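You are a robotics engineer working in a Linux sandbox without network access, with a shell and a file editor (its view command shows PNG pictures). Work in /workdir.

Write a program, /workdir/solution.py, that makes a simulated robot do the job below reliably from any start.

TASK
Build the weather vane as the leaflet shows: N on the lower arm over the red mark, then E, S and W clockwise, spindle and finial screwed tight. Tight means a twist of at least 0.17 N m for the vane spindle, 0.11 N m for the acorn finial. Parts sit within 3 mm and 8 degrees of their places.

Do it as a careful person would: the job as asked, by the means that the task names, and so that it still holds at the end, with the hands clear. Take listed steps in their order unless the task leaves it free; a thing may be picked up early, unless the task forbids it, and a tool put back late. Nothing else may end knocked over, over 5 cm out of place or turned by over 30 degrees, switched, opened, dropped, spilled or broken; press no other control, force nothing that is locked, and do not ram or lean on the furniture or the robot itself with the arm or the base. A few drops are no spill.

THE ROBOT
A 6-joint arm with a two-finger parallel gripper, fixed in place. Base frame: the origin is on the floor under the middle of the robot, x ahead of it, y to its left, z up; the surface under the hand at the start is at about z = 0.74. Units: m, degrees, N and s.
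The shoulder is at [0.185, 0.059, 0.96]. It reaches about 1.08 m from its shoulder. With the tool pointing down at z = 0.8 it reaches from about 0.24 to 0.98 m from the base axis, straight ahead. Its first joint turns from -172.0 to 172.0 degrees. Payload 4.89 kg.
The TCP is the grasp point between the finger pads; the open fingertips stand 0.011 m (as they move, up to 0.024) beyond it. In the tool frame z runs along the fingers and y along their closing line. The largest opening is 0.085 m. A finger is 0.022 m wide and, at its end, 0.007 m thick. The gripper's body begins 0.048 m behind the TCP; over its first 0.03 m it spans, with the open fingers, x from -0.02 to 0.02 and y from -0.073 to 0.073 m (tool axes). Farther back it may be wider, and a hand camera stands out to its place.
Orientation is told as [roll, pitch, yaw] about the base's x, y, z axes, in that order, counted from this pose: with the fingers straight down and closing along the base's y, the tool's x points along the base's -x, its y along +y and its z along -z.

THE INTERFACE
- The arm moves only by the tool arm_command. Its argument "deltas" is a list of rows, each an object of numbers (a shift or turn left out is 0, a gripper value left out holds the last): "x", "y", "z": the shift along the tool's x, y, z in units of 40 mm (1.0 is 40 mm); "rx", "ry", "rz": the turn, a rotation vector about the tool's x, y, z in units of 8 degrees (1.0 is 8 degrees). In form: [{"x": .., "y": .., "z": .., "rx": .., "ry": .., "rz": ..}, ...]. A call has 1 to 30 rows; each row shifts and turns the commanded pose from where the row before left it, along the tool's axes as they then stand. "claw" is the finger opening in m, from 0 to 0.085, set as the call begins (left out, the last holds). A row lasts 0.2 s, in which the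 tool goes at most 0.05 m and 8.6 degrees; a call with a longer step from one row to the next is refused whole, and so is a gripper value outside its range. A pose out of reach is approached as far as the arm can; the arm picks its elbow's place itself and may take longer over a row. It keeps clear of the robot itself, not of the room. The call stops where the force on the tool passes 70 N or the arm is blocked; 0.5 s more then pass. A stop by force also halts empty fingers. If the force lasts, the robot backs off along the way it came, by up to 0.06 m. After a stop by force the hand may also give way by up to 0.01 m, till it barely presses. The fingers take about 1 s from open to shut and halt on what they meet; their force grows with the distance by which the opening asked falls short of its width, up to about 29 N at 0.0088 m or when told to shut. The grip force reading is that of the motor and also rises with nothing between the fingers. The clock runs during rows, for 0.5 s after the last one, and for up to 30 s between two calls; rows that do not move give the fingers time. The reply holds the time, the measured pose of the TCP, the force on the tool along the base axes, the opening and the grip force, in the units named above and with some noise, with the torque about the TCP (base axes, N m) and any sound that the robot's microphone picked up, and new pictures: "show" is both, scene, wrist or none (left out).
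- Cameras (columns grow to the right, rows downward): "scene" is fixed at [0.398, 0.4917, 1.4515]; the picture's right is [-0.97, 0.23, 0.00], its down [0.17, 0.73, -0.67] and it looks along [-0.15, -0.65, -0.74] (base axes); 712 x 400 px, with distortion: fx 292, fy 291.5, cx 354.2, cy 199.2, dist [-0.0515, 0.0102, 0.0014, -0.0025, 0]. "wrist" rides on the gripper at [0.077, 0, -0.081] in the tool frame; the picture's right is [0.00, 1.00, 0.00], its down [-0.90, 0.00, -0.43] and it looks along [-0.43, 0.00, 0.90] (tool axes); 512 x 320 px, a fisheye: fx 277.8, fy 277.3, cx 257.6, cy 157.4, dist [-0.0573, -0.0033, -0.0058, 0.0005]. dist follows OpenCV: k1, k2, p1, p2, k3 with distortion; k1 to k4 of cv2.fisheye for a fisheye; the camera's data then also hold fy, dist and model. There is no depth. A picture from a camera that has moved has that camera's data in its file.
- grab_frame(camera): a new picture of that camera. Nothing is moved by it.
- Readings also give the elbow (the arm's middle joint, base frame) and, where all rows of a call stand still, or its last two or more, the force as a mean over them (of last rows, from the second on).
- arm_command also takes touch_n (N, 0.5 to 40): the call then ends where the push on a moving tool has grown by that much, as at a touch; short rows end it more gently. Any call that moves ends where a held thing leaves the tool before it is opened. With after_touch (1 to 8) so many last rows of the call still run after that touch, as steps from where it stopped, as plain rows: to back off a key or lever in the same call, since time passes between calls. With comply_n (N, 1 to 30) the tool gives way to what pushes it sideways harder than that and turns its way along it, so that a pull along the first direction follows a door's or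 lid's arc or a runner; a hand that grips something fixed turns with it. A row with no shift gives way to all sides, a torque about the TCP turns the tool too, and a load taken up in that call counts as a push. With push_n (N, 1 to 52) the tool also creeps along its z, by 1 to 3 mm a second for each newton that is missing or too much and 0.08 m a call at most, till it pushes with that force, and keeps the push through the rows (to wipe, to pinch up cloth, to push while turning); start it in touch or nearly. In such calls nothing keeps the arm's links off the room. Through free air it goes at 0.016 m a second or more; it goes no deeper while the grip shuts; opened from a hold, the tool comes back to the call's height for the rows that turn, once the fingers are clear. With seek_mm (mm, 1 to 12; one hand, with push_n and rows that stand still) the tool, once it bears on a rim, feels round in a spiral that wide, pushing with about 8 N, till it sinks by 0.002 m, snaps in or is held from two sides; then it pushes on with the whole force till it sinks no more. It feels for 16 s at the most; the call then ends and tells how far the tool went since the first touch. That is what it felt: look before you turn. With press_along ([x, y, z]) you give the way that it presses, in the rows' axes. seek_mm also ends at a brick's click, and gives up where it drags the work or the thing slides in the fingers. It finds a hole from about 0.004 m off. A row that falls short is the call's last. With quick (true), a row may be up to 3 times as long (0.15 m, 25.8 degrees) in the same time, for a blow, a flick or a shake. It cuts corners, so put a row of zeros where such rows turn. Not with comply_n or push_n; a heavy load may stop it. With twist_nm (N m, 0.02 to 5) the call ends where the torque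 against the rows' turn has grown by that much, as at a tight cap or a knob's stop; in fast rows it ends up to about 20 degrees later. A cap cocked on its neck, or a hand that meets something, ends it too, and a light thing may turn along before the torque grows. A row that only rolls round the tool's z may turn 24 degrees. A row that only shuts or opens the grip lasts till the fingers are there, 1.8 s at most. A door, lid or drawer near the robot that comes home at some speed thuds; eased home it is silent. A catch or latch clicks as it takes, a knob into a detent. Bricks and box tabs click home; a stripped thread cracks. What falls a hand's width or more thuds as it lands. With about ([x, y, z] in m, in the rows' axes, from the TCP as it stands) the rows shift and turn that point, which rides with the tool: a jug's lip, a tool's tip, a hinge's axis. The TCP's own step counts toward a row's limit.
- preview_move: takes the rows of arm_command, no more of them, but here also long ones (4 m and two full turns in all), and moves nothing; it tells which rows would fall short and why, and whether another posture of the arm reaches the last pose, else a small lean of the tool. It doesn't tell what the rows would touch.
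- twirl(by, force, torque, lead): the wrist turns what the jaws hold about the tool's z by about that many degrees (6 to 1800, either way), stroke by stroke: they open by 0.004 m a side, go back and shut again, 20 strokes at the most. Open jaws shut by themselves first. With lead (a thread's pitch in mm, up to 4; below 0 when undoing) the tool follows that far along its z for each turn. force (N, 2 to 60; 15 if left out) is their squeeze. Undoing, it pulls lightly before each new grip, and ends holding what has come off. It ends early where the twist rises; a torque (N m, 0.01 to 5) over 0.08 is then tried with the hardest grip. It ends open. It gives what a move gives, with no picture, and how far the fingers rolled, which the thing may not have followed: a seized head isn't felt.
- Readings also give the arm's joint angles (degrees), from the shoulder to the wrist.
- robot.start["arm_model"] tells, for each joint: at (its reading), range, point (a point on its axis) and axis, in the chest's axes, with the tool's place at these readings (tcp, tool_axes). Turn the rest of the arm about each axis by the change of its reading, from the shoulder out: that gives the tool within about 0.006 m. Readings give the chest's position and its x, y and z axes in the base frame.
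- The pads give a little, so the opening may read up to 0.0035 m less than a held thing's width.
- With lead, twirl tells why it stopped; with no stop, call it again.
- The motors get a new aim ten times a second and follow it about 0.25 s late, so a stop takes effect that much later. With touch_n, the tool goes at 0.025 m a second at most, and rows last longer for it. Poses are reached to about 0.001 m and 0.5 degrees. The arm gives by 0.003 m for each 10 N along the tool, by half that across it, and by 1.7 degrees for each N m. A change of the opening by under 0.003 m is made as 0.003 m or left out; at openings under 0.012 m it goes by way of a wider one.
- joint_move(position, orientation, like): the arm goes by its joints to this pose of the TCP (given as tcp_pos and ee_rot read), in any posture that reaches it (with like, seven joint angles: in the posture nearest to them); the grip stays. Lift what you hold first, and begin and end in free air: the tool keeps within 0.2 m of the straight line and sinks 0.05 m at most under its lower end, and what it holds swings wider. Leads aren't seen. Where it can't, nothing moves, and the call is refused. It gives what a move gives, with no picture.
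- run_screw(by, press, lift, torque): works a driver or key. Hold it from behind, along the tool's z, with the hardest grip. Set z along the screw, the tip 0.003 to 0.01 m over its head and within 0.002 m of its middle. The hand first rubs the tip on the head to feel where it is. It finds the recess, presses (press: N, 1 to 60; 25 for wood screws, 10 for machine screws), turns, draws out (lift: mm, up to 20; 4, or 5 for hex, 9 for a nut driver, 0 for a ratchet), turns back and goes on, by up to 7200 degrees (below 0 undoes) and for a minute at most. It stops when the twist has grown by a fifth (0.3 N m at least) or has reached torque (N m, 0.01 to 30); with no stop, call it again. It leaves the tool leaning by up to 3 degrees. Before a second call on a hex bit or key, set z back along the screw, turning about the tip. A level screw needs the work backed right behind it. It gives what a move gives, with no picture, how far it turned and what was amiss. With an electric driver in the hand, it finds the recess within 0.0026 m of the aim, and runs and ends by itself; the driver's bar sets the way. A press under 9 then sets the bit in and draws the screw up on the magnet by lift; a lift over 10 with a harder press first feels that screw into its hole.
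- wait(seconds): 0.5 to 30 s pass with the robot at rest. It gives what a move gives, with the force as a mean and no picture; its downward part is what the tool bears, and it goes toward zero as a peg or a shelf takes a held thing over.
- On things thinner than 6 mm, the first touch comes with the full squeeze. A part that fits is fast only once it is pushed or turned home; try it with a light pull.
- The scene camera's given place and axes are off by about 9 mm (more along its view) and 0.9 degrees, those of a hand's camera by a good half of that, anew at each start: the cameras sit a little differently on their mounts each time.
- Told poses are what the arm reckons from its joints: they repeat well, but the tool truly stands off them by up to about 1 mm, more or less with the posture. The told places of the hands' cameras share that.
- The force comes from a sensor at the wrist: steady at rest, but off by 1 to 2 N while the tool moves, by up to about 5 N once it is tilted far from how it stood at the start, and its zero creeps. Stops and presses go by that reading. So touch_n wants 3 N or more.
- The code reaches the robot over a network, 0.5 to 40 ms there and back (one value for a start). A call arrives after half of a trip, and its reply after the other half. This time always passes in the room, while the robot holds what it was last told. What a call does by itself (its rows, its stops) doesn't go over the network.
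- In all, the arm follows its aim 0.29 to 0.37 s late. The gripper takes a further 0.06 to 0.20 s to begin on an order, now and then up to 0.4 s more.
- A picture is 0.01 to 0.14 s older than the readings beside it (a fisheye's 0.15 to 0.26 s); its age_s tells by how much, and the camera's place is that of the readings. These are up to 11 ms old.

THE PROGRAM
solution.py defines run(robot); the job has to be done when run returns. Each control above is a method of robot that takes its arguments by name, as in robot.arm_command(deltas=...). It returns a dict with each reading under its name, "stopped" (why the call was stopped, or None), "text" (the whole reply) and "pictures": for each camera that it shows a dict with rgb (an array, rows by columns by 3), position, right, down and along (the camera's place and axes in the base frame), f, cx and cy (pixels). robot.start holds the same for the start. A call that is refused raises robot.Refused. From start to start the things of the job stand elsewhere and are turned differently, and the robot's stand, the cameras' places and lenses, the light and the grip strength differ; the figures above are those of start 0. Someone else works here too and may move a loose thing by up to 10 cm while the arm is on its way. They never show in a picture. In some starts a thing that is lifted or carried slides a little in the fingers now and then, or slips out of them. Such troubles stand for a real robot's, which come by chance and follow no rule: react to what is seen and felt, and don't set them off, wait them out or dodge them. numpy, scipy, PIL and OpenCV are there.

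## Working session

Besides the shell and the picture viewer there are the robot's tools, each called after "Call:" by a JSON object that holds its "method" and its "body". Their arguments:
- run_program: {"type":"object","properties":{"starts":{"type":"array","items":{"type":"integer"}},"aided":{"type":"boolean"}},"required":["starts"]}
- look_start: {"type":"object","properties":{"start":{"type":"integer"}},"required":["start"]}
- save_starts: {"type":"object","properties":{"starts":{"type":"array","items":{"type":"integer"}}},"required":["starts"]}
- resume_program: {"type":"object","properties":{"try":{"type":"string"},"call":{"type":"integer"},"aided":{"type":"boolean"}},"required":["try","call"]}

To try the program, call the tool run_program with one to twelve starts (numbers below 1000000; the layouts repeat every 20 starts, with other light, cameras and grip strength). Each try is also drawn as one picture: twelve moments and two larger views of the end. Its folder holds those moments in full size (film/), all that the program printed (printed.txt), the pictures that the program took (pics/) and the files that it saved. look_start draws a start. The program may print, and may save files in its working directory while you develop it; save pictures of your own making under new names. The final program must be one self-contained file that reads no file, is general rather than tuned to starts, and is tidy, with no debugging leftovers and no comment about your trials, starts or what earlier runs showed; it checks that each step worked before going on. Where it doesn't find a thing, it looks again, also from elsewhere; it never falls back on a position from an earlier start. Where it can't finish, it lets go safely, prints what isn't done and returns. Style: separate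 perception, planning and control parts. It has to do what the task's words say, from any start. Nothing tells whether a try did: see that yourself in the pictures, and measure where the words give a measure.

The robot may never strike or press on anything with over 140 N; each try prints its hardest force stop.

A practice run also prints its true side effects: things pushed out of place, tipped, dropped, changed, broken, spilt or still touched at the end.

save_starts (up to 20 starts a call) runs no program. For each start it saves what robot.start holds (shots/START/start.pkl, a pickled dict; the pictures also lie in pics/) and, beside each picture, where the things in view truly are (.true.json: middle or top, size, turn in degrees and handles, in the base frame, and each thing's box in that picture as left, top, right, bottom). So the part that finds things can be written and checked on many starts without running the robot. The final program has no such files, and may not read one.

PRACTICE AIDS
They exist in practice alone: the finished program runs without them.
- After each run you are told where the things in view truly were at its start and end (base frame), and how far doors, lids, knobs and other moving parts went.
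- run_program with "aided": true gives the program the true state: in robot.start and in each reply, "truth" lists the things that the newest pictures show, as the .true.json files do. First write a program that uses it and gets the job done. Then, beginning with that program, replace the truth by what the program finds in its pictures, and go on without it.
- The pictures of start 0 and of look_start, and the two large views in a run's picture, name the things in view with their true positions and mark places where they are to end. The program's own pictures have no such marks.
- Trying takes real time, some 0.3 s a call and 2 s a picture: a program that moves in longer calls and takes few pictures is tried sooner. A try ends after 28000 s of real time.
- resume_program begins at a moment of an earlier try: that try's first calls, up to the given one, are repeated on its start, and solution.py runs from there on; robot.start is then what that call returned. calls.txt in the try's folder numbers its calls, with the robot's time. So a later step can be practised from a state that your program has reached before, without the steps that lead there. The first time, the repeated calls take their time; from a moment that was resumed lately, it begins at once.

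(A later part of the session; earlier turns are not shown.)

```bash
cd /workdir && cat src/c_camera.py src/d_see.py
```

```text
# ======================================================================================================================
# Perception
# ======================================================================================================================

class Camera:
    """The hand's fisheye as it stood for one picture."""

    def __init__(self, picture):
        u, _, v = np.linalg.svd(np.array([picture["right"], picture["down"], picture["along"]], float).T)
        self.told = self.pose = Pose(picture["position"], u @ v)
        self.focal = np.array([picture["f"], picture["fy"]], float)
        self.middle = np.array([picture["cx"], picture["cy"]], float)
        self.dist = np.array(picture["dist"], float)

    def correct(self, mount):
        """Applies the mount's error: a shift and a rotation vector in the camera's own axes."""
        self.pose = self.told * Pose(mount[:3], turn(mount[3:]))

    def project(self, points):
        return self.project_local((np.asarray(points) - self.pose.p) @ self.pose.R)

    def project_local(self, q):
        radius = np.hypot(q[..., 0], q[..., 1]) + 1e-12
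        angle = np.minimum(np.arctan2(radius, q[..., 2]), 1.25)
        a2, k = angle * angle, self.dist
        scale = angle * (1 + a2 * (k[0] + a2 * (k[1] + a2 * (k[2] + a2 * k[3])))) / radius
        return q[..., :2] * scale[..., None] * self.focal + self.middle


def ramp(values, low, high):
    return np.clip((values - low) / (high - low), 0.0, 1.0)


def sample(image, pixels):
    """Bilinear values of an image at an array of (column, row) pairs; zero outside it."""
    flat = np.asarray(pixels, np.float32).reshape(-1, 2)
    padded = np.zeros((len(flat) // 1024 + 1, 1024, 2), np.float32)
    padded.reshape(-1, 2)[:len(flat)] = flat
    values = cv2.remap(image, padded, None, cv2.INTER_LINEAR)
    return values.reshape(-1, *image.shape[2:])[:len(flat)].reshape(np.shape(pixels)[:-1] + image.shape[2:])


def disc(radius):
    return cv2.getStructuringElement(cv2.MORPH_ELLIPSE, (2 * radius + 1, 2 * radius + 1))


def contours(camera, pieces, pose, step=3.0):
    """For each convex piece the points of its outline, about step pixels apart: in the room and in the picture."""
    view = unit(pose(np.vstack(pieces).mean(0)) - camera.pose.p)
    frame = turn(swing(UP, view))
    loops = []
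    for piece in pieces:
        corners = pose(piece)
        local = (corners - camera.pose.p) @ frame
        flat = local[:, :2] / np.maximum(local[:, 2:], 1e-3)
        order = cv2.convexHull(np.float32(flat * 1000), returnPoints=False)[:, 0]
        order = np.append(order, order[0])
        length = np.append(0, np.cumsum(np.linalg.norm(np.diff(camera.project(corners[order]), axis=0), axis=1)))
        marks = np.union1d(length, np.arange(0, length[-1], step))
        points = np.stack([np.interp(marks, length, corners[order, i]) for i in range(3)], axis=1)
        loops.append((points, camera.project(points)))
    return loops


def paint(shape, loops):
    mask = np.zeros(shape, np.uint8)
    for _, pixels in loops:
        cv2.fillPoly(mask, [np.int32(np.round(pixels * 16))], 1, shift=4)
    return mask


class Picture:
    """A picture of the hand camera, with its colours told against the table's wood."""

    def __init__(self, data, tool, opening, load=None):
        self.camera = Camera(data)
        self.rgb = np.array(data["rgb"], np.uint8)
        self.shape = self.rgb.shape[:2]
        self.tool, self.opening, self.load = tool, opening, load

    def mount(self, error, margin):
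        """Takes on the camera's calibration and marks the pixels that the hand leaves free."""
        self.camera.correct(error)
        rows, columns = np.indices(self.shape)
        in_lens = np.hypot(columns - self.camera.middle[0], rows - self.camera.middle[1]) < 0.92 * self.camera.focal[0]
        boxes = [np.array(list(product(*box.T))) for box in finger_boxes(self.opening)]
        hidden = paint(self.shape, [contours(self.camera, [box], self.tool, 12)[0] for box in boxes])
        hidden = cv2.dilate(hidden, disc(margin)) | self.covered_by([self.load] if self.load else [], 8)
        self.free = np.uint8(in_lens & (hidden == 0))
        self.free[[0, 1, -2, -1]] = self.free[:, [0, 1, -2, -1]] = 0

    def covered_by(self, things, margin=1):
        loops = [loop for t in things if self.faces(t) for loop in contours(self.camera, t.kind.pieces, t.pose, 12)]
        return cv2.dilate(paint(self.shape, loops), disc(margin))

    def faces(self, thing):
        ray = thing.middle - self.camera.pose.p
        spread = np.degrees(np.arctan2(thing.kind.radius, np.linalg.norm(ray)))
        return angle_between(ray, self.camera.pose.R[:, 2]) < 55 + spread

    def develop(self, wood):
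        """Makes, for each material, a map of how much a pixel is of it (tones) and one that drops at its rim (edges)."""
        smooth = cv2.GaussianBlur(np.float32(self.rgb), (0, 0), 0.7)
        for _ in range(2):
            r, g, b = np.moveaxis(smooth / wood, 2, 0)
            level = (r + g) / 2 + 6
            yellow, red = ((r + g) / 2 - b) / level, (r - g) / level
            like_wood = (abs(yellow) < 0.13) & (abs(red) < 0.08) & (level > 30) & (self.free > 0)
            fine = smooth[like_wood & (smooth[..., 0] < 245)]
            if len(fine) > 5000:
                wood = np.float32(np.median(fine / fine[:, 1:2], axis=0))
        light = local_mean(r, like_wood)
        for _ in range(2):
            light = local_mean(r, like_wood & (r > 0.8 * light) & (r < 1.15 * light))
        shade = r / light
        copper = ramp(red - 0.3 * np.maximum(yellow, 0), 0.08, 0.2)
        brass = ramp(yellow, 0.12, 0.28) * (1 - copper)
        grey = ramp(-yellow, 0.12, 0.28)
        iron = np.maximum(ramp(-shade, -0.8, -0.55), grey * ramp(-shade, -1.0, -0.85)) * (1 - brass) * (1 - copper)
        pale = ramp(np.maximum(r, b) / light, 1.09, 1.19) * (1 - brass) * (1 - copper)
        under_brass = cv2.morphologyEx(np.maximum(pale, brass), cv2.MORPH_CLOSE, disc(7)) * cv2.dilate(brass, disc(10))
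        pale = np.maximum(pale, under_brass)
        tones = {"iron": iron, "brass": brass, "copper": copper, "pale": pale, "wood": like_wood,
                 "white": grey * ramp(shade, 0.6, 0.85)}
        r, g, b = np.moveaxis(cv2.GaussianBlur(np.float32(self.rgb), (0, 0), 0.6) / wood / light[..., None], 2, 0)
        edges = {"iron": 0.35 * b - r, "brass": (r + g) / 2 - b, "copper": r - g, "white": b - r, "pale": g,
                 "dark": -0.3 * np.log((r + g + b) / 3 + 0.06)}
        self.tones = {name: np.uint8(values * 255.0) for name, values in tones.items()}
        self.edges = {name: np.int16(np.clip(values, -30, 30) * 1000) for name, values in edges.items()}
        return wood

    def tone(self, name):
        return self.tones[name] * np.float32(1 / 255)

    def edge(self, name, pixels):
        return sample(self.edges[name], pixels) * np.float32(0.001)


def local_mean(values, chosen):
    """Smooth mean of the chosen pixels, carried on over the gaps between them."""
    small = cv2.resize(np.dstack([values * chosen, chosen]).astype(np.float32), None, fx=0.25, fy=0.25,
                       interpolation=cv2.INTER_AREA)
    both = cv2.GaussianBlur(small, (0, 0), 3) + 0.02 * cv2.GaussianBlur(small, (0, 0), 12) + (1e-4, 1e-6)
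    return cv2.resize(np.float32(both[..., 0] / both[..., 1]), values.shape[::-1], interpolation=cv2.INTER_LINEAR)


def wood_colour(pictures):
    """The table's colour, with green as one: the warm share of what the pictures show, short of brass and copper."""
    colours = np.vstack([cv2.blur(np.float32(p.rgb), (5, 5))[::4, ::4][p.free[::4, ::4] > 0] for p in pictures])
    colours = colours[(colours[:, 1] > 25) & (colours[:, 0] < 245)]
    warmth = colours[:, 0] / (colours[:, 2] + 1)
    colours = colours[(warmth > np.percentile(warmth, 78)) & (warmth < np.percentile(warmth, 94))]
    return np.float32(np.median(colours / colours[:, 1:2], axis=0))


def outline(picture, thing):
    """Points along a thing's outline: in the room, in the picture, the outward normals there, and their spacing."""
    loops = contours(picture.camera, thing.kind.pieces, thing.pose)
    points = np.vstack([(p[1:] + p[:-1]) / 2 for p, _ in loops])
    steps = np.vstack([np.diff(uv, axis=0) for _, uv in loops])
    pixels, normal = picture.camera.project(points), unit(steps[:, ::-1] * (1, -1))
    outer = sample(np.float32(paint(picture.shape, loops)), pixels + 2.2 * normal) < 0.3
    return points[outer], pixels[outer], normal[outer], steps[outer]


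def darker_within(thing, shifts, pictures, masks):
    """For each shift of a thing, the share of its outline where the pictures are darker within than without."""
    total, length = np.zeros(len(shifts)), 1e-6
    for picture, mask in zip(pictures, masks):
        points, _, normal, steps = outline(picture, thing)
        pixels, weight = picture.camera.project(points + shifts[:, None]), np.linalg.norm(steps, axis=1)
        within, without = pixels - 1.3 * normal, pixels + 1.3 * normal
        drop = picture.edge("dark", within) - picture.edge("dark", without)
        total += (ramp(drop, 0.015, 0.06) * sample(mask, within) * sample(mask, without)) @ weight
        length += weight.sum()
    return total / length


def edge_offsets(picture, thing, reach, free):
    """Where the picture's edges lie against a thing's outline.

    Gives for each outline point: its place, the outward pixels per metre that it moves, the edge's outward offset in
    pixels, the edge's strength (0 to 1) and the length of outline that the point stands for."""
    camera = picture.camera
    points, pixels, normal, steps = outline(picture, thing)
    seen = (sample(free, pixels + 2 * normal) > 0.99) & (sample(free, pixels - 2 * normal) > 0.99)
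    points, steps, normal, pixels = points[seen], steps[seen], normal[seen], pixels[seen]
    offsets = np.arange(-reach - 1.5, reach + 1.6, 0.5)
    across = pixels[:, None] + offsets[:, None] * normal[:, None]
    sideways = unit(steps)[:, None] * 0.8
    profile = sum(picture.edge(thing.kind.tone, across + k * sideways) for k in (-1, 0, 1)) / 3
    drop = (profile[:, :-4] - profile[:, 4:]) * (sample(free, across[:, 2:-2]) > 0.5)
    best = 1 + np.argmax((drop * np.exp(-0.5 * (offsets[2:-2] / reach) ** 2))[:, 1:-1], axis=1)
    before, peak, after = (drop[np.arange(len(best)), best + k] for k in (-1, 0, 1))
    fraction = np.clip(0.5 * (before - after) / np.minimum(before - 2 * peak + after, -1e-6), -1, 1)
    offset = offsets[2:-2][best] + 0.5 * fraction
    slope = np.stack([((camera.project(points + axis * 1e-4) - pixels) * normal).sum(1) / 1e-4 for axis in np.eye(3)], 1)
    return points, slope, offset, ramp(peak, 0.03, 0.12), np.linalg.norm(steps, axis=1) / 3


def robust_step(jacobian, offset, weight, scale, prior_offset, prior_sigma):
    """Least-squares step that fits the offsets, heeds the priors and pays little attention to strays."""
    step = np.zeros(jacobian.shape[1])
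    for spread in (3 * scale, 1.5 * scale, scale, scale):
        w = weight / (1 + ((offset - jacobian @ step) / spread) ** 2) ** 2
        step = np.linalg.solve(jacobian.T * w @ jacobian + np.diag(prior_sigma ** -2.0),
                               jacobian.T * w @ offset + prior_offset / prior_sigma ** 2)
    return step


def fit(thing, pictures, slack, reaches=(6, 3, 2), masks=None):
    """Moves a thing so that its outline meets the edges in the pictures.

    slack holds how far it may be expected to shift along x, y, z and turn about them. Gives the moved thing and the
    share of its visible outline that lies on an edge."""
    masks = masks or [p.free for p in pictures]
    slack = np.array(slack, float) + 1e-7
    moved, total, support = Thing(thing.kind, thing.pose), np.zeros(6), 0.0
    for reach in reaches:
        found = [edge_offsets(p, moved, reach, m) for p, m in zip(pictures, masks) if p.faces(moved)]
        if sum(len(f[0]) for f in found) < 6:
            return moved, 0.0
        points, slope, offset, strength, length = (np.concatenate(part) for part in zip(*found))
        weight = strength * length
        jacobian = np.hstack([slope, np.radians(np.cross(points - moved.middle, slope)), np.ones((len(offset), 1))])
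        step = robust_step(jacobian, offset, weight, 0.4 + reach / 4, np.append(-total, 0), np.append(slack, 0.1))
        moved = Thing(thing.kind, moved.pose.turned(step[3:6], moved.middle).shifted(step[:3]))
        total += step[:6]
        support = float(np.mean((abs(offset - jacobian @ step) < 1) & (weight > 0)))
    return moved, support


def calibrate(foot, pictures):
    """Finds how the camera sits on its mount, together with the foot's pose, from pictures of the foot."""
    error = np.zeros(6)
    sigma = np.array([0.006] * 3 + [0.8] * 3 + [0.02, 0.02, 0.0007, 5.0, 0.3, 0.3])
    for reach in (22, 16, 10, 6, 4, 3, 2, 2):
        rows = []
        for picture in pictures:
            picture.mount(error, 10)
            eye = picture.camera.pose
            for column, kind in enumerate((FOOT, MARK)):
                points, slope, offset, strength, length = edge_offsets(picture, Thing(kind, foot), reach, picture.free)
                local = slope @ eye.R
                rows.append(np.column_stack([-local, -np.radians(np.cross((points - eye.p) @ eye.R, local)), slope,
                                             np.radians(np.cross(points - foot.p, slope)[:, 2]),
                                             np.tile(np.eye(2)[column], (len(offset), 1)), offset, strength * length]))
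        rows = np.vstack(rows)
        prior = np.concatenate([-error, [0, 0, TABLE_Z - foot.p[2], 0, 0, 0]])
        step = robust_step(rows[:, :12], rows[:, 12], rows[:, 13], 0.3 + reach / 5, prior, sigma)
        error += step[:6]
        foot = foot.turned(UP * step[9]).shifted(step[6:9])
    misfit = abs(rows[:, 12] - rows[:, :12] @ step)[rows[:, 13] > 0.3]
    return error, foot, float(np.median(misfit))
```

```bash
cd /workdir && cat src/e_find.py src/f_bench.py
```

```text
class Map:
    """A patch of the table seen from above: the pictures' tones, laid on level planes and averaged."""

    def __init__(self, pictures, masks, corners, cell):
        self.pictures, self.masks, self.cell = pictures, masks, cell
        self.low = np.min(corners, axis=0)[:2]
        self.shape = tuple(np.int32(np.ptp(corners, axis=0)[:2] / cell / 4 + 1) * 4)
        self.layers = {}

    def places(self, cells):
        return self.low + np.asarray(cells) * self.cell

    def layer(self, tone, height):
        """The tone's mean at a height over the table; one half where nothing was seen."""
        if (tone, height) not in self.layers:
            coarse = self.places(np.moveaxis(np.indices(np.array(self.shape) // 4), 0, 2) * 4 + 1.5)
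            points = np.dstack([coarse, np.full(coarse.shape[:2], TABLE_Z + height)])
            total, weights = np.full(self.shape, 0.005, np.float32), np.full(self.shape, 0.01, np.float32)
            for picture, mask in zip(self.pictures, self.masks):
                nearness = (0.4 / np.linalg.norm(points - picture.camera.pose.p, axis=2)) ** 4
                pixels = cv2.resize(np.float32(picture.camera.project(points)), self.shape[::-1])
                weight = cv2.remap(mask, pixels, None, cv2.INTER_LINEAR) * cv2.resize(nearness, self.shape[::-1])
                total += weight * cv2.remap(picture.tone(tone), pixels, None, cv2.INTER_LINEAR)
                weights += weight
            self.layers[tone, height] = total / weights
        return self.layers[tone, height]

    def from_front(self, places, yaw):
        """Whether a board at these places would turn its face to the robot and to the cameras."""
        eye = np.mean([picture.camera.pose.p[:2] for picture in self.pictures], axis=0)
        return np.minimum(unit(places) @ heading(yaw + 90)[:2], unit(places - eye) @ heading(yaw + 90)[:2]) > 0.3

    def matches(self, kind, rest, table, count):
        """The resting poses on the table whose probes meet the tones best."""
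        anchor, offsets, heights, weights = probes(kind, rest, self.cell)
        levels, level_of = np.unique(heights, return_inverse=True)
        border = int(np.linalg.norm(offsets, axis=1).max()) + 2
        layers = np.stack([self.layer(kind.tone, height) for height in levels])
        stride = 2 if kind.radius > 0.03 else 1
        seeds = np.argwhere(cv2.dilate(np.uint8(layers.max(0) > 0.55), disc(3))[::stride, ::stride]) * stride
        seeds = seeds[inside(table, self.places(seeds), 0.0)]
        if not len(seeds):
            return []
        layers = np.pad(layers, ((0, 0), (border, border), (border, border)), constant_values=0.5)
        step = np.clip(np.degrees(2 * self.cell / kind.radius), 2.5, 15)
        yaws = [0.0] if kind.round and rest % 180 == 0 else np.arange(0, 360, step)
        starts, scores = np.ravel_multi_index((0 * seeds[:, 0], *(seeds + border).T), layers.shape), []
        for yaw in yaws:
            cells = np.int32(np.round(offsets @ turn(UP * yaw)[:2, :2].T))
            steps = (level_of * layers.shape[1] + cells[:, 0]) * layers.shape[2] + cells[:, 1]
            scores.append(layers.ravel()[starts[:, None] + steps] @ weights)
            if kind is LEAFLET:
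                scores[-1] *= self.from_front(self.places(seeds), yaw)
        best, score, found = np.argmax(scores, axis=0), np.max(scores, axis=0), []
        while len(found) < count and score.max() > 0.12:
            i = np.argmax(score)
            place = self.places(seeds[i]) - turn(UP * yaws[best[i]])[:2, :2] @ anchor
            found.append((score[i], kind.resting(rest, place, yaws[best[i]])))
            score[np.linalg.norm(seeds - seeds[i], axis=1) * self.cell < 0.025] = 0
        return found


@lru_cache(maxsize=None)
def probes(kind, rest, cell):
    """Test points in and around a resting part: their anchor, offsets from it in cells, heights and weights."""
    pose, half = kind.resting(rest).raised(-TABLE_Z), int(kind.radius / cell) + 6
    clouds, sections = [pose(skin(piece, kind.spacing)) for piece in kind.pieces], []
    for height in np.array([4, 12, 22, 35, 50, 70, 95, 150, 210]) * MM:
        section = np.zeros((2 * half, 2 * half), np.uint8)
        for cloud in clouds:
            slab = cloud[abs(cloud[:, 2] - height) < max(kind.spacing, 3.5 * MM), 1::-1]
            if len(slab):
                cv2.fillPoly(section, [cv2.convexHull(np.int32((slab / cell + half) * 16))], 1, shift=4)
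        around = cv2.dilate(section, disc(4)) - cv2.dilate(section, disc(2))
        sections.append([np.insert(np.argwhere(mask) - float(half), 2, height, axis=1) for mask in (section, around)])
    solid, around = (np.vstack(part) for part in zip(*sections))
    solid, around = (part[np.linspace(0, len(part) - 1, 90, dtype=int)] for part in (solid, around))
    anchor = solid[np.argmin(np.hypot(solid[:, 0], solid[:, 1])), :2]
    both = np.vstack([solid, around])
    return anchor * cell, both[:, :2] - anchor, both[:, 2], np.repeat(np.float32([1, -1]) / 90, 90)


def inside(polygon, points, margin):
    """Which points lie at least a margin inside a convex polygon."""
    sides = ConvexHull(polygon).equations
    return (np.asarray(points)[..., :2] @ sides[:, :2].T + sides[:, 2]).max(axis=-1) < -margin


def find_table(pictures, start):
    """The outline of the wooden top that lies nearest to the hand's start."""
    top = Map(pictures, [p.free for p in pictures], [start[:2] - 1.1, start[:2] + 1.1], 4 * MM)
    wood = cv2.morphologyEx(np.uint8(top.layer("wood", 0.0) > 0.65), cv2.MORPH_OPEN, disc(6))
    _, labels, stats, _ = cv2.connectedComponentsWithStats(wood)
    cells = np.argwhere((labels > 0) & (stats[labels, cv2.CC_STAT_AREA] * top.cell ** 2 > 0.08))
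    if not len(cells):
        return None
    nearest = cells[np.argmin(np.linalg.norm(top.places(cells) - start[:2], axis=1))]
    return top.places(cv2.convexHull(np.int32(np.argwhere(labels == labels[tuple(nearest)])))[:, 0])


@dataclass
class Verdict:
    """The share of a thing that is in view, how much more of its tone lies within its outline than around it, the share of its
    outline that lies on edges, and how much of the pictures it accounts for."""
    in_view: float
    contrast: float
    support: float
    merit: float

    def bears_out(self, kind):
        return self.contrast > 0.28 and self.merit > 0 and (self.support > 0.45 or not kind.grips)


class Sighting:
    """What a set of pictures shows, as its things are accounted for one by one."""

    def __init__(self, pictures, table, known):
        self.pictures, self.table, self.known = pictures, table, []
        self.tops = [np.zeros(p.shape, np.uint8) for p in pictures]
        self.claims = [{"iron": 1 - paint(p.shape, [(None, p.camera.project(rim(table)))])} for p in pictures]
        for thing in known:
            self.account_for(thing)

    def account_for(self, thing):
        self.known.append(thing)
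        for picture, top, claims in zip(self.pictures, self.tops, self.claims):
            if not picture.faces(thing):
                continue
            for loop in contours(picture.camera, thing.kind.pieces, thing.pose, 12):
                covered = cv2.dilate(paint(picture.shape, [loop]), disc(8 if thing.kind is LEAFLET else 2))
                np.maximum(top, covered * np.uint8(np.clip((loop[0][:, 2].max() - TABLE_Z) / MM, 0, 255)), out=top)
                claims[thing.kind.tone] = claims.get(thing.kind.tone, 0) | covered

    def mask(self, index, tone, height):
        """The pixels of a picture in which something new of that tone and at that height would show."""
        lower = self.tops[index] < int(np.clip((height - TABLE_Z) / MM, 1, 255))
        return self.pictures[index].free * lower * (self.claims[index].get(tone, 0) == 0)

    def best_views(self, thing, count=6):
        """The indices of the pictures that show most of a thing."""
        points, ranked = thing.cloud[::len(thing.kind.cloud) // 40 + 1], []
        for i, p in enumerate(self.pictures):
            share = sample(p.free, p.camera.project(points)).mean() if p.faces(thing) else 0.0
            if share > 0.3:
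                ranked.append((share / np.linalg.norm(thing.middle - p.camera.pose.p), i))
        return [i for _, i in sorted(ranked, reverse=True)[:count]]

    def judge(self, thing):
        """Weighs a thing against the pictures."""
        kind, sums, size = thing.kind, np.zeros(8), 0.0
        matt = Thing(replace(kind, pieces=kind.pieces[:len(kind.pieces) - kind.polished]), thing.pose)
        for i in self.best_views(thing):
            picture = self.pictures[i]
            mask, own = self.mask(i, kind.tone, thing.middle[2]), picture.tone(kind.tone)
            loops = contours(picture.camera, kind.pieces, thing.pose, 6)
            whole, solid = paint(picture.shape, loops), paint(picture.shape, loops[:len(matt.kind.pieces)]) > 0
            around = cv2.dilate(whole, disc(5)) > cv2.dilate(whole, disc(2))
            bare = np.maximum(picture.tone("wood"), self.claims[i].get("pale", 0))[solid] * (kind.tone != "pale")
            votes = mask[whole > 0] @ own[whole > 0] - mask[solid] @ ((1 - own[solid]) * (0.3 + 0.7 * bare))
            size += votes * (np.linalg.norm(thing.middle - picture.camera.pose.p) / picture.camera.focal[0]) ** 2
            _, _, offset, strength, length = edge_offsets(picture, matt, 3, mask)
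            sums += (mask[solid] @ own[solid], max(mask[solid].sum(), 0.4 * picture.free[solid].sum()),
                     mask[around] @ own[around], mask[around].sum(),
                     length @ (np.minimum(2 * strength, 1) * ramp(-abs(offset), -1.6, -0.8)), length.sum(),
                     mask[solid].sum(), solid.sum())
        within, around, support, in_view = sums[0::2] / np.maximum(sums[1::2], 1.0)
        return Verdict(in_view, within - around, support, size * (0.1 + support))

    def settled(self, thing):
        """The thing in its nearest rest: on the table, in the rack, or on the plate or fixture under its middle."""
        kind, floor = thing.kind, TABLE_Z
        if kind in LETTERS and thing.rest == 0:
            floor += RACK_SLOTS[0].p[2]
        elif kind.radius < 0.06:
            bases = [base.pose(base.kind.pieces[0]) for base in self.known if base.kind in (FOOT, *FIXTURES)]
            floor = max((base[:, 2].max() for base in bases if inside(base[:, :2], thing.middle, 0.0)), default=floor)
        return Thing(kind, kind.resting(thing.rest, thing.middle, thing.pose.yaw).raised(floor - TABLE_Z))

    def refine(self, thing, reaches=(5, 3, 2)):
        """Fits a loose thing to the edges. It is taken to be at rest, unless they show it propped up on something."""
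        kind, views = thing.kind, self.best_views(thing)
        pictures, masks = [self.pictures[i] for i in views], [self.mask(i, kind.tone, thing.middle[2]) for i in views]
        if kind.grips:
            tipping = 6.0 if kind.radius > 0.1 else 0.0
            thing, _ = fit(thing, pictures, (0.01, 0.01, 0.008, tipping, tipping, 10.0), reaches, masks)
            reaches = reaches[-1:]
        level = self.settled(thing)
        if np.median(abs(thing.cloud - level.cloud)[:, 2]) > 3 * MM and thing.middle[2] > level.middle[2]:
            props = [other.cloud for other in self.known if other.kind is not LEAFLET]
            if kind.radius > 0.1 or any(np.linalg.norm(p - thing.middle, axis=1).min() < kind.radius for p in props):
                return thing
        return fit(level, pictures, (0.01, 0.01, 0, 0, 0, 10.0), reaches, masks)[0]

    def search(self, kinds, corners, hints=()):
        """Finds things of these kinds within a patch of the table, those first that account for most."""
        wanted, found, cell = list(kinds), [], 6 * MM if LEAFLET in kinds else 2 * MM
        while wanted:
            guesses, maps = [], {}
            for kind in dict.fromkeys(wanted):
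                if kind.tone not in maps:
                    masks = [self.mask(i, kind.tone, TABLE_Z + 0.03) for i in range(len(self.pictures))]
                    maps[kind.tone] = Map(self.pictures, masks, corners, cell)
                matches = [m for rest in kind.rests for m in maps[kind.tone].matches(kind, rest, self.table, 7)]
                best = max((score for score, _ in matches), default=0.0)
                poses = [self.settled(Thing(kind, pose)).pose for score, pose in matches if score > 0.55 * best]
                poses += [hint.pose for hint in hints if hint.kind is kind or {kind, hint.kind} <= set(LETTERS)]
                if kind in LETTERS:
                    poses += [pose.turned(UP * 180, pose(kind.middle)) for pose in poses if pose.lean < 45]
                guesses += [self.refine(Thing(kind, pose)) for pose in distinct(poses)]
            taken = self.choose(guesses, wanted)
            if not taken:
                break
            found += taken
        return found

    def choose(self, guesses, wanted):
        """Takes the best guesses in turn, and strikes their kinds off the wanted list."""
        ranked, taken = [(np.inf, guess) for guess in guesses], []
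        while ranked:
            _, guess = ranked.pop()
            if guess.kind not in wanted:
                continue
            verdict = self.judge(guess)
            if not verdict.bears_out(guess.kind):
                continue
            if ranked and verdict.merit < ranked[-1][0]:
                ranked = sorted(ranked + [(verdict.merit, guess)], key=lambda entry: entry[0])
                continue
            taken.append(self.refine(guess, (3, 2)))
            wanted.remove(guess.kind)
            self.account_for(taken[-1])
        return taken


def distinct(poses):
    return [pose for i, pose in enumerate(poses)
            if not any(distance < 3 * MM and angle < 8 for distance, angle in map(pose.gap, poses[:i]))]


def rim(polygon):
    """Points along the table's outline."""
    loop = np.vstack([np.linspace(a, b, 8) for a, b in zip(polygon, np.roll(polygon, -1, axis=0))])
    return np.insert(loop, 2, TABLE_Z, axis=1)


class Bench:
    """What is known of the table: its outline, the things on it, and how far the vane is built."""

    def __init__(self):
        self.table, self.foot, self.facing = None, None, None
        self.fixed, self.loose, self.built = [], [], []

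    def vane(self, steps=None):
        steps = self.built if steps is None else steps
        return [Thing(FOOT, self.foot)] + [step.thing(self.foot) for step in steps] if self.foot else []

    def things(self):
        return self.fixed + self.loose + self.vane()

    def missing(self, held=None):
        """The kinds of the parts that are neither built in nor seen to lie somewhere."""
        wanted = Counter(step.kind for step in STEPS if step not in self.built) + Counter(FIXTURES)
        return list((wanted - Counter(thing.kind for thing in self.loose + self.fixed + [held] * bool(held))).elements())

    def sighting(self, pictures, things):
        return Sighting(pictures, self.table, things + self.vane() + [Thing(MARK, self.foot)])

    def find_leaflet(self, pictures):
        """Finds the leaflet or fits it afresh. Its lower edge shows best, so it is slid along that to meet its sides."""
        sighting, known = Sighting(pictures, self.table, []), [t for t in self.fixed if t.kind is LEAFLET]
        for board in known or Sighting(pictures, self.table, []).search([LEAFLET], self.table):
            views = [pictures[i] for i in sighting.best_views(board, 8)]
            starts = [Thing(LEAFLET, board.pose * Pose(X * shift)) for shift in np.arange(-0.12, 0.13, 0.015)]
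            fits = [fit(start, views, (0.01, 0.01, 0, 0, 0, 3.0), (8, 4, 2)) for start in starts]
            self.fixed = [max(fits, key=lambda pair: pair[1])[0]] + [t for t in self.fixed if t not in known]

    def find_foot(self, pictures):
        """Searches the whole table for the foot. Unless its mark shows otherwise, it has turned as little as can be."""
        leaflet = [thing for thing in self.fixed if thing.kind is LEAFLET]
        found = Sighting(pictures, self.table, leaflet).search([FOOT], self.table)
        if found:
            yaw = self.foot.yaw if self.foot else 0.0
            self.foot = min(quarters(found[0].pose), key=lambda pose: abs(wrap(pose.yaw - yaw)))
            self.face_mark(pictures)
        return bool(found)

    def face_mark(self, pictures):
        """Takes the square foot to be turned so that its red mark lies where it is seen; gives the mark's contrast."""
        plain = Sighting(pictures, self.table, [])
        contrast, foot = max(((plain.judge(Thing(MARK, pose)).contrast, pose) for pose in quarters(self.foot)),
                             key=lambda pair: pair[0])
        if contrast > 0.25:
            self.foot = foot
        return contrast

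    def track_foot(self, pictures):
        """Fits the foot afresh; tells whether the pictures show it about where it was."""
        others = self.loose + self.vane()[1:]
        masks = [picture.free * (1 - picture.covered_by(others, 3)) for picture in pictures]
        foot, support = fit(Thing(FOOT, self.foot), pictures, (0.006, 0.006, 0, 0, 0, 4.0), (9, 5, 3, 2), masks)
        if support > 0.5:
            self.foot = foot.pose
        return support > 0.5

    def update(self, pictures, corners, doubted=()):
        """Finds anew the doubted things, those that the pictures deny and those that are missing."""
        sighting = self.sighting(pictures, [thing for thing in self.fixed if thing.kind is LEAFLET])
        for things in (self.fixed, self.loose):
            hints = [Thing(NORTH, rack.pose * slot) for rack in self.fixed if rack.kind is RACK for slot in RACK_SLOTS]
            for thing in sorted(things, key=lambda t: -t.kind.radius):
                verdict = sighting.judge(thing)
                if thing in doubted or (verdict.in_view > 0.6 and verdict.contrast < 0.1):
                    things.remove(thing)
                    hints.append(thing)
                elif thing.kind is not LEAFLET:
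                    sighting.account_for(thing)
            kinds = [kind for kind in self.missing() if (kind in FIXTURES) == (things is self.fixed)]
            things += map(self.faced, sighting.search(kinds, corners, hints))

    def last_look(self, thing, picture):
        """The small shift that a picture shows a part to have against its known pose, or None if it has moved."""
        sighting = self.sighting([picture], [other for other in self.fixed + self.loose if other is not thing])
        seen, _ = fit(thing, [picture], (0.003, 0.003, 0, 0, 0, 0.0 if thing.kind.round and not thing.rest else 2.0),
                      (7, 4, 2), [sighting.mask(0, thing.kind.tone, thing.middle[2])])
        verdict = sighting.judge(seen)
        if verdict.in_view < 0.25:
            return Pose()
        if np.linalg.norm(seen.middle - thing.middle) < 4 * MM and verdict.contrast > 0.2 and verdict.support > 0.3:
            return seen.pose * thing.pose.inverse()
        return None

    def faced(self, thing):
        """The W looks alike from both sides; it is taken to face the way the other letters do."""
        if thing.kind in LETTERS and thing.pose.lean < 20:
            if thing.kind is not WEST:
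                self.facing = thing.pose.yaw
            elif self.facing is not None and abs(wrap(thing.pose.yaw - self.facing)) > 90:
                return Thing(WEST, thing.pose.turned(UP * 180))
        return thing

    def seen_on_vane(self, step, pictures):
        """The part as the pictures show it at or above its seat, or None."""
        sighting = Sighting(pictures, self.table, [])
        expected = step.thing(self.foot)
        others = [other for other in self.vane([s for s in self.built if s != step]) if other.middle[2] > expected.middle[2]]
        masks = [picture.free * (1 - picture.covered_by(others, 2)) for picture in pictures]
        starts = [Thing(step.kind, expected.pose.raised(h * MM)) for h in np.arange(0, step.entry - step.seat + 6, 6)]
        fits = [fit(start, pictures, (0.0015, 0.0015, 0.004, 0, 0, 6.0), (5, 3, 2), masks)[0] for start in starts]
        verdict, seen = max(((sighting.judge(thing), thing) for thing in fits), key=lambda pair: pair[0].merit)
        self.verdict = verdict
        return seen if verdict.contrast > 0.3 or verdict.support > 0.2 else None
```

```bash
cd /workdir && cat src/g_plan.py
```

```text
# ======================================================================================================================
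# Planning
# ======================================================================================================================

class Kinematics:
    """The arm's elbow-up posture in closed form, with the link lengths of the robot's own model."""
    BASE_LIMIT, BEND_LIMITS, ROLL_LIMIT, LINK_RADIUS = -104.0, (18.0, 150.0), 168.0, 0.06

    def __init__(self, start):
        model = start["arm_model"]
        point, axis = np.array(model["point"]), np.array(model["axis"])
        side = axis[1]
        self.shoulder = point[0] + start["chest position"]
        self.upper_arm, self.forearm = (np.linalg.norm(np.cross(point[b] - point[a], side)) for a, b in ((1, 3), (3, 4)))
        self.offset = float((point[5] - point[0]) @ side)
        self.wrist = float((point[5] - point[6]) @ axis[5])
        self.hand = float((model["tcp"] - point[5]) @ axis[6])

    def solve(self, tool):
        """Base angle, elbow bend, wrist roll, and the corners of the links from the elbow to the wrist."""
        along = tool.R[:, 2]
        centre = tool.p - along * self.hand
        reach = centre - self.shoulder
        base = bearing(reach) - np.degrees(np.arcsin(min(self.offset / np.hypot(reach[0], reach[1]), 1.0)))
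        side = heading(base + 90.0)
        axis = unit(np.cross(side, along))
        knuckle = centre + axis * self.wrist
        chord = knuckle - side * self.offset - self.shoulder
        span = np.linalg.norm(chord)
        cosine = (span ** 2 - self.upper_arm ** 2 - self.forearm ** 2) / (2 * self.upper_arm * self.forearm)
        bend = np.degrees(np.arccos(np.clip(cosine, -1.0, 1.0)))
        roll = np.degrees(np.arctan2(np.cross(axis, tool.R[:, 0]) @ along, axis @ tool.R[:, 0]))
        ahead = (self.upper_arm ** 2 - self.forearm ** 2 + span ** 2) / (2 * span)
        rise = np.sqrt(max(self.upper_arm ** 2 - ahead ** 2, 0.0))
        elbow = self.shoulder + unit(chord) * ahead + unit(np.cross(chord, side)) * rise
        return base, bend, roll, np.array([elbow, self.shoulder + chord, knuckle, centre])

    def allows(self, tool):
        base, bend, roll, links = self.solve(tool)
        return (base > self.BASE_LIMIT and self.BEND_LIMITS[0] < bend < self.BEND_LIMITS[1]
                and abs(roll) < self.ROLL_LIMIT and self.radius(links[3]) > 0.27
                and abs(heading(base + 90.0) @ tool.R[:, 2]) < 0.85)

    def radius(self, point):
        return float(np.hypot(*(point - self.shoulder)[:2]))

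    def drawn_in(self, tool):
        """The pose, brought nearer to the shoulder as far as it takes to be in reach."""
        inward = -heading(bearing(tool.p - self.shoulder))
        for _ in range(60):
            if self.solve(tool)[1] > self.BEND_LIMITS[0]:
                break
            tool = tool.shifted(inward * 0.005)
        return tool

    def glide(self, a, b):
        """Poses from a to b along an arc about the shoulder, rolling the way that the wrist has room for."""
        def split(tool):
            lean = swing(-UP, tool.R[:, 2])
            base, _, roll, _ = self.solve(tool)
            yaw = base - roll + wrap(bearing(-(turn(-lean) @ tool.R)[:, 0]) - base + roll)
            return np.array([self.radius(tool.p), bearing(tool.p - self.shoulder), tool.p[2], yaw, *lean])

        first, last = split(a), split(b)
        count = int(max(a.gap(b)[0] / 0.02, abs(first[3] - last[3]) / 8, np.linalg.norm(first[4:] - last[4:]) / 6)) + 1
        return [Pose(self.shoulder * (1, 1, 0) + heading(q[1]) * q[0] + UP * q[2], turn(q[4:]) @ hand_rotation(q[3]))
                for q in np.linspace(first, last, count + 1)]


class Space:
    """The room that things leave to the hand, the arm's links and a carried part."""
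    FAR = 0.06

    def __init__(self, arm, things):
        self.arm, self.things = arm, list(things)
        self.points = np.vstack([np.full((1, 3), 9.0)] + [thing.cloud for thing in self.things])
        self.tree, self.columns = cKDTree(self.points), np.ascontiguousarray(self.points.T, np.float32)

    def without(self, *things):
        return Space(self.arm, [thing for thing in self.things if thing not in things])

    def distance(self, points):
        return float(min(self.tree.query(points, distance_upper_bound=0.2)[0].min(), 0.2))

    def room(self, tool, opening, shut_to=None, load=None):
        """The least distance to anything, with the fingers at an opening or on their way from it to another."""
        boxes = hand_boxes(opening) if shut_to is None else np.vstack([hand_boxes(opening), finger_boxes(shut_to)])
        corners = self.arm.solve(tool)[3]
        links = np.vstack([np.linspace(a, b, n) for a, b, n in zip(corners, corners[1:], (14, 5, 4))])
        least = min(self.FAR, self.distance(links) - self.arm.LINK_RADIUS)
        local = np.float32(tool.R.T) @ (self.columns - np.float32(tool.p[:, None]))
        low, high = np.ascontiguousarray(boxes.transpose(1, 2, 0)[..., None], np.float32)
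        local = local.compress(((local > low.min(1) - self.FAR) & (local < high.max(1) + self.FAR)).all(0), axis=1)
        squares = sum((np.minimum(np.maximum(row, a), b) - row) ** 2 for row, a, b in zip(local, low, high))
        least = min(least, float(np.sqrt(squares.min(initial=1.0))))
        if load:
            least = min(least, self.distance((tool * load.pose)(load.kind.cloud[::3])))
        return least

    def lying_on(self, thing):
        """The things that a part would meet if it were lifted straight up."""
        found = []
        for other in self.things:
            if other.kind not in FIXTURES and np.linalg.norm(other.middle - thing.middle) < 0.3:
                cloud = other.cloud
                if any(np.any(inside(piece[:, :2], cloud, 2 * MM) & (cloud[:, 2] > piece[:, 2].max() - 2 * MM))
                       for piece in map(thing.pose, thing.kind.pieces)):
                    found.append(other)
        return found


def above_table(tool, opening):
    """How high the lowest corner of the hand stands over the table."""
    boxes = hand_boxes(opening)
    return float(tool.p[2] + np.minimum(boxes[:, 0] * tool.R[2], boxes[:, 1] * tool.R[2]).sum(1).min() - TABLE_Z)


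@dataclass
class Grasp:
    """A way to take a part: the hand's pose, the part as it then sits in the hand, the fingers' openings, and the
    pose from which the hand comes in. In a loose grasp the part may turn as the fingers shut."""
    tool: Pose
    load: Thing
    width: float
    opening: float
    cost: float
    hover: Pose = None
    loose: bool = False

    def tool_for(self, pose):
        """The hand's pose that puts the part at this pose."""
        return pose * self.load.pose.inverse()

    def varied(self, gap, lift, penalty):
        """The same grasp with a gap beside each pad on the way in, and the hand a little higher on the part."""
        tool = self.tool.raised(lift)
        load = Thing(self.load.kind, tool.inverse() * self.tool * self.load.pose)
        opening = float(np.clip(self.width + 2 * gap, 0.016, MAX_OPENING))
        return replace(self, tool=tool, load=load, opening=opening, cost=self.cost + penalty)


@dataclass
class Move:
    """A grasp and the pose to which it takes the part; the fingers let go this much above it."""
    grasp: Grasp
    goal: Pose
    short: float = 0.0


def pinches(thing):
    """Grips from every side, which hold a small lying part well enough to drag it."""
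    kind = thing.kind
    belly = thing.pose(np.array(kind.grips[-1].point) * MM) if kind.round else thing.middle
    for angle in range(0, 180, 15):
        along, across = ((thing.cloud - belly) @ heading(angle + side) for side in (0, 90))
        span = along[abs(across) < 12 * MM]
        point = thing.pose.inverse()(belly + heading(angle) * (span.min() + span.max()) / 2)
        if np.ptp(span) < 0.07:
            yield Grip(point / MM, heading(angle) @ thing.pose.R, np.ptp(span) / MM,
                       np.clip((belly[2] - thing.bottom) / MM - 1.2, 1.8, 6), loose=True)


def grasps(thing, tilts, dragging=False):
    """All ways to put the pads on a part, with their closing line level and their corners off what it rests on."""
    kind, grips = thing.kind, list(thing.kind.grips)
    if dragging:
        grips += kind.handles or (pinches(thing) if thing.rest else ())
    for order, grip in enumerate(grips):
        point, width = thing.pose(np.array(grip.point) * MM), grip.width * MM
        height = (point[2] - max(thing.bottom, TABLE_Z)) / MM
        spins = range(0, 180, 15) if kind.round and not grip.loose else (0,)
        for spin, sign, tilt in product(spins, (1, -1), tilts):
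            axis = sign * thing.pose.R @ turn(UP * spin) @ grip.axis
            if abs(axis[2]) > (0.15 if kind.round else 0.4):
                continue
            R = hand_rotation(bearing(axis) - 90, tilt)
            for shift in (0.0, 3.0, 5.5, 8.0, 9.6):
                depth = min(grip.depth, (height - 1.1 - (11 - shift) * abs(R[2, 0])) / -R[2, 2])
                if depth >= 0.65 * min(grip.depth, 8):
                    tool = Pose(point + R @ (shift * MM * np.sign(R[2, 0]), 0, depth * MM - fingertip(width)), R)
                    held = Thing(kind, tool.inverse() * thing.pose.turned(swing(axis, R[:, 1]), point))
                    cost = (12 if grip.loose else 3 * order) + abs(tilt) / 10 + shift / 4
                    yield Grasp(tool, held, width, width, cost, loose=grip.loose)
                    break


class Planner:
    """Chooses grasps, places, views and ways."""
    TILTS = (0, 10, -10, 20, -20, 32, -32, 45, -45, 55, -55)
    DRAG_HEIGHT = 5 * MM

    def __init__(self, arm):
        self.arm = arm
        self.failed = []

    def doubt(self, tool):
        """A cost for being like a pose that has already gone wrong."""
        return 4.0 * sum(distance < 0.03 and angle < 8 for distance, angle in map(tool.gap, self.failed))

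    def strain(self, tool):
        return abs(self.arm.solve(tool)[2]) / 300 + self.doubt(tool)

    def clear_grasps(self, thing, space, tilts=TILTS, dragging=False):
        """The grasps that are in reach and touch nothing else, best first. Unless the part is only to be dragged, the
        hand can rise straight from them."""
        own, found = Space(self.arm, [thing]), []
        for grasp in filter(lambda g: self.arm.allows(g.tool), grasps(thing, tilts, dragging)):
            for variant in ((9 * MM, 0, 0), (4 * MM, 0, 1), (9 * MM, 2 * MM, 3), (4 * MM, 2 * MM, 4)):
                varied = grasp.varied(*variant)
                room = space.room(varied.tool, varied.opening, varied.width)
                if min(room, above_table(varied.tool, varied.width)) > 0.8 * MM \
                        and own.room(varied.tool, varied.opening) > 1 * MM:
                    varied.cost += max(0.0, 2.0 - room / 0.005) + self.strain(varied.tool)
                    found.append(varied)
                    break
        for grasp in sorted(found, key=lambda g: g.cost):
            height = max(0.035, thing.cloud[:, 2].max() - grasp.tool.p[2] + 0.01)
            grasp.hover = self.exit(grasp.tool, grasp.opening, space, height, dragging)
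            if grasp.hover and (dragging or self.can_rise(grasp.tool, grasp.width, space, 0.5 * MM)):
                yield grasp

    def can_rise(self, tool, opening, space, margin):
        return all(space.room(self.arm.drawn_in(tool.raised(h)), opening) > margin for h in (0, 0.02, 0.05, 0.09, 0.14))

    def exit(self, tool, opening, space, height, low):
        """A pose to which the hand can back off in a straight line, and from which it can rise: about that much
        higher, or if it may stay low, behind it."""
        back = -tool.R[:, 2]
        shifts = [UP * height + back * 0.025]
        if low and back[2] < 0.9:
            shifts += [way * far for far in (0.05, 0.09, 0.13) for way in (back, unit(back * (1, 1, 0)) + UP * 0.2)]
        for end in (self.arm.drawn_in(tool.shifted(shift)) for shift in shifts):
            line = (Pose(p, tool.R) for p in np.linspace(tool.p, end.p, 6)[1:-1])
            if self.arm.allows(end) and self.can_rise(end, opening, space, 4 * MM) \
                    and all(space.room(pose, opening) > 0.8 * MM for pose in line):
                return end
        return None

    def easy_to_take(self, thing, space):
        """Whether the hand has ample room to take a part by its best grip from straight above."""
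        options = list(grasps(thing, (0,)))
        return not space.lying_on(thing) and any(
            self.can_rise(grasp.tool, grasp.width + 0.02, space, 8 * MM)
            for grasp in options if grasp.cost < options[0].cost + 3 and self.arm.allows(grasp.tool))

    def easy_to_right(self, thing, space):
        """Whether the hand can lean over a lying part far enough to stand it up."""
        return any(angle_between(grasp.tool.R[:, 2], -thing.pose.R[:, 2]) < 50
                   for grasp in self.clear_grasps(thing, space, (45, -45, 55, -55)))

    def wrench(self, thing, space):
        """A leaning grasp on a screw part's thickest girth, with room to turn it clockwise."""
        own, options = Space(self.arm, [thing]), []
        for grasp in grasps(thing, (35,)):
            grasp.opening = grasp.width + 0.02
            turned = [grasp.tool.turned(UP * angle, thing.pose.p) for angle in (0, -20, -40, -60)]
            poses = turned + [tool.shifted(-0.07 * tool.R[:, 2]) for tool in turned]
            if grasp.width > 0.02 and all(map(self.arm.allows, poses)) and own.room(grasp.tool, grasp.opening) > 2 * MM:
                room = min(space.room(tool, grasp.opening) for tool in poses)
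                if room > 2 * MM:
                    lean = abs(wrap(bearing(turned[1].R[:, 2]) - bearing(thing.pose.p - self.arm.shoulder)))
                    options.append((lean / 90 + self.strain(grasp.tool) - room / 0.01, grasp))
        return min(options, key=lambda option: option[0], default=(0, None))[1]

    def aligner(self, line, space):
        """A pose with the open fingers on both sides of where the arrow's shaft should lie."""
        tools = [Pose(line((x, 0, 0.029)), hand_rotation(line.yaw + flip, tilt))
                 for x, flip, tilt in product((0.058, 0.08), (0, 180), (0, 15, -15))]
        tools = [tool for tool in tools if all(self.arm.allows(tool.raised(h)) and space.room(tool.raised(h), MAX_OPENING)
                                               > 4 * MM for h in (0.0, 0.025, 0.05))]
        return min(tools, key=lambda tool: self.strain(tool) + angle_between(tool.R[:, 2], -UP) / 10, default=None)

    def move(self, thing, goals, space, slide=0.0, most_tilt=50.0):
        """The best move of a part to one of these poses, or None. It may be left to slide that far down its post."""
        space = space.without(thing)
        if space.lying_on(thing):
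            return None
        for grasp in self.clear_grasps(thing, space):
            options = [(cost, goal, short) for goal in goals
                       for cost, short in self.release(grasp, goal, space, slide, most_tilt)]
            if options:
                return Move(grasp, *min(options, key=lambda option: option[0])[1:])
        return None

    def drag(self, thing, space, table):
        """A move that draws a part level out of a cramped place, to where it is easy to take; or None."""
        space = space.without(thing)
        flat = cKDTree(space.points[:, :2])
        lanes = [self.lane(thing, heading(angle), space, flat, table) for angle in range(0, 360, 15)]
        lanes = sorted((lane for lane in lanes if lane), key=len)
        for grasp in self.clear_grasps(thing, space, (*self.TILTS, 63), True) if lanes else ():
            for lane in lanes:
                goal = lane[-1].raised(TABLE_Z - self.DRAG_HEIGHT - thing.bottom)
                if all(self.arm.allows(tool) and space.room(tool, grasp.width) > 2 * MM
                       for tool in (grasp.tool.shifted(pose.p - thing.pose.p) for pose in lane)):
                    for _, short in self.release(grasp, goal, space, 0.015, 70.0):
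                        return Move(grasp, goal, short)
        return None

    def lane(self, thing, direction, space, flat, table):
        """The poses of a part as it is drawn one way until it lies in the open, or None if something bars that."""
        poses = []
        for distance in np.arange(0.01, 0.3, 0.01):
            moved = Thing(thing.kind, thing.pose.shifted(direction * distance + UP * self.DRAG_HEIGHT))
            poses.append(moved.pose)
            if space.distance(moved.cloud) < 3 * MM or not inside(table, moved.middle, 0.06):
                break
            if distance > 0.03 and flat.query(moved.cloud[::3, :2], distance_upper_bound=0.02)[0].min() > 0.01 \
                    and inside(table, moved.cloud, 0.01).all() and self.easy_to_take(moved, space):
                return poses
        return None

    def rework(self, thing, seat, space, most_tilt):
        """The best move of a part that is already on its post or in its socket down to its seat, or None."""
        for grasp in self.clear_grasps(thing, space):
            for _, short in self.release(grasp, Pose(seat.p, thing.pose.R), space, 0.0, most_tilt):
                return Move(grasp, seat, short)
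        return None

    def release(self, grasp, goal, space, slide, most_tilt):
        """If a grasp can bring its part to a goal: the cost, and how far above it the hand has to stop."""
        tool = grasp.tool_for(goal)
        if angle_between(tool.R[:, 2], -UP) > most_tilt or not all(map(self.arm.allows, (tool, tool.raised(0.1)))):
            return
        lowest = min(above_table(tool, grasp.width), above_table(tool, grasp.opening))
        for short in np.arange(0.0, slide + MM, 3 * MM):
            if lowest + short < 0.5 * MM:
                continue
            room = space.room(tool.raised(short), grasp.opening, grasp.width)
            if room > (2.5 * MM if short else 0.8 * MM):
                over = min(space.room(tool.raised(short + h), grasp.opening) for h in (0.02, 0.05))
                if over > 2 * MM:
                    yield short / 0.01 + max(0.0, 1.0 - over / 0.02) + self.strain(tool), short
                return

    def blockers(self, thing, space, movable):
        """The loose things that keep the hand from a part."""
        others = [other for other in movable if other is not thing]
        on_top = [other for other in space.without(thing).lying_on(thing) if other in others]
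        if on_top:
            return on_top
        near = [Space(self.arm, [o]) for o in others if np.linalg.norm(o.middle - thing.middle) < o.kind.radius + 0.15]
        choices = [(grasp.cost, [s.things[0] for s in near if s.room(grasp.tool, grasp.opening, grasp.width) < 3 * MM])
                   for grasp in self.clear_grasps(thing, space.without(*movable))]
        return min((c for c in choices if c[1]), key=lambda c: c[0] + 3 * len(c[1]), default=(0, []))[1]

    def free_spots(self, thing, rest, bench):
        """Resting poses for a part on open table, well away from the vane; a letter stands in the rack."""
        table, foot, space = bench.table, bench.foot, Space(self.arm, bench.things())
        if thing.kind in LETTERS and rest == 0:
            slots = [rack.pose * slot for rack in bench.fixed if rack.kind is RACK for slot in RACK_SLOTS]
            return [slot.turned(UP * spin) for slot in slots for spin in (0, 180)
                    if space.distance(slot.raised(0.04).p[None]) > 0.02]
        places = np.array(list(product(*map(np.arange, table.min(0), table.max(0), (0.03, 0.03)))))
        places = places[inside(table, places, 0.08) & (np.linalg.norm(places - foot.p[:2], axis=1) > 0.23)]
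        radii = np.linalg.norm(places - self.arm.shoulder[:2], axis=1)
        others, spots = space.without(thing), []
        flat = cKDTree(others.points[:, :2])
        for place, yaw in product(places[(radii > 0.42) & (radii < 0.8)], range(0, 360, 45)):
            pose = thing.kind.resting(rest, place, thing.pose.yaw + yaw)
            outline = pose(thing.kind.cloud[::len(thing.kind.cloud) // 40 + 1])[:, :2]
            room = flat.query(outline, distance_upper_bound=0.1)[0].min()
            if room > 0.02 and inside(table, outline, 0.04).all() \
                    and np.linalg.norm(outline - foot.p[:2], axis=1).min() > 0.17:
                way = np.linalg.norm(place - thing.middle[:2])
                spots.append((max(way, 0.2 - way) - 6 * min(room, 0.08), pose))
        poses = [pose for _, pose in sorted(spots, key=lambda spot: spot[0])[:32]]
        if 60 < abs(rest) < 100:
            return [pose for pose in poses if self.easy_to_right(Thing(thing.kind, pose), others)] or poses
        return poses

    def view(self, target, distance, yaw, tilt, space, opening, aim=(0.0, 10.0)):
        """A clear pose, as like the one asked for as can be, from which the camera sees the target."""
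        ray = EYE.R @ turn((aim[1], aim[0], 0)) @ UP
        changes = product((0, 20, -20, 45, -45, 75, -75, 120, -120, 180), (0, -15, 15, -30, 30), (0, 0.04, 0.09, 0.16))
        for swivel, nod, farther in sorted(changes, key=lambda c: abs(c[0]) / 30 + abs(c[1]) / 12 + c[2] / 0.04):
            R = hand_rotation(yaw + swivel, tilt + nod)
            tool = Pose(target - R @ (EYE.p + ray * (distance + farther)), R)
            if self.arm.allows(tool) and not self.doubt(tool) and above_table(tool, opening) > 0.07 \
                    and space.room(tool, opening) > 0.03:
                return tool
        return None

    def way(self, a, b, space, opening, load=None):
        """Poses from a to b: up, across as low as is clear, and down."""
        def room(tool):
            return space.room(tool, opening, load=load)

        least, best = 0.7 * min(room(a), room(b), 0.02), None
        for height in np.arange(min(a.p[2], b.p[2]), 1.3, 0.025):
            ends = [end.raised(max(0.0, height - end.p[2])) for end in (a, b)]
            rise, fall = ([self.arm.drawn_in(end.raised(h)) for h in np.arange(0.01, top.p[2] - end.p[2], 0.02)]
                          for end, top in zip((a, b), ends))
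            across = [self.arm.drawn_in(tool) for tool in self.arm.glide(*ends)]
            spare = np.inf
            for tool in across + rise + fall:
                from_ends = min(np.linalg.norm((tool.p - end.p)[:2]) for end in (a, b))
                hang = (tool * load.pose)(load.kind.corners)[:, 2].min() - TABLE_Z if load else np.inf
                spare = min(spare, min(room(tool), hang, above_table(tool, opening) - 0.01)
                            - min(least + 0.3 * from_ends, 0.03))
                if best and spare < best[0]:
                    break
            if best is None or spare > best[0]:
                best = spare, rise + across + fall[::-1] + [b]
            if spare >= 0:
                break
        self.spare = best[0]
        return best[1]
```

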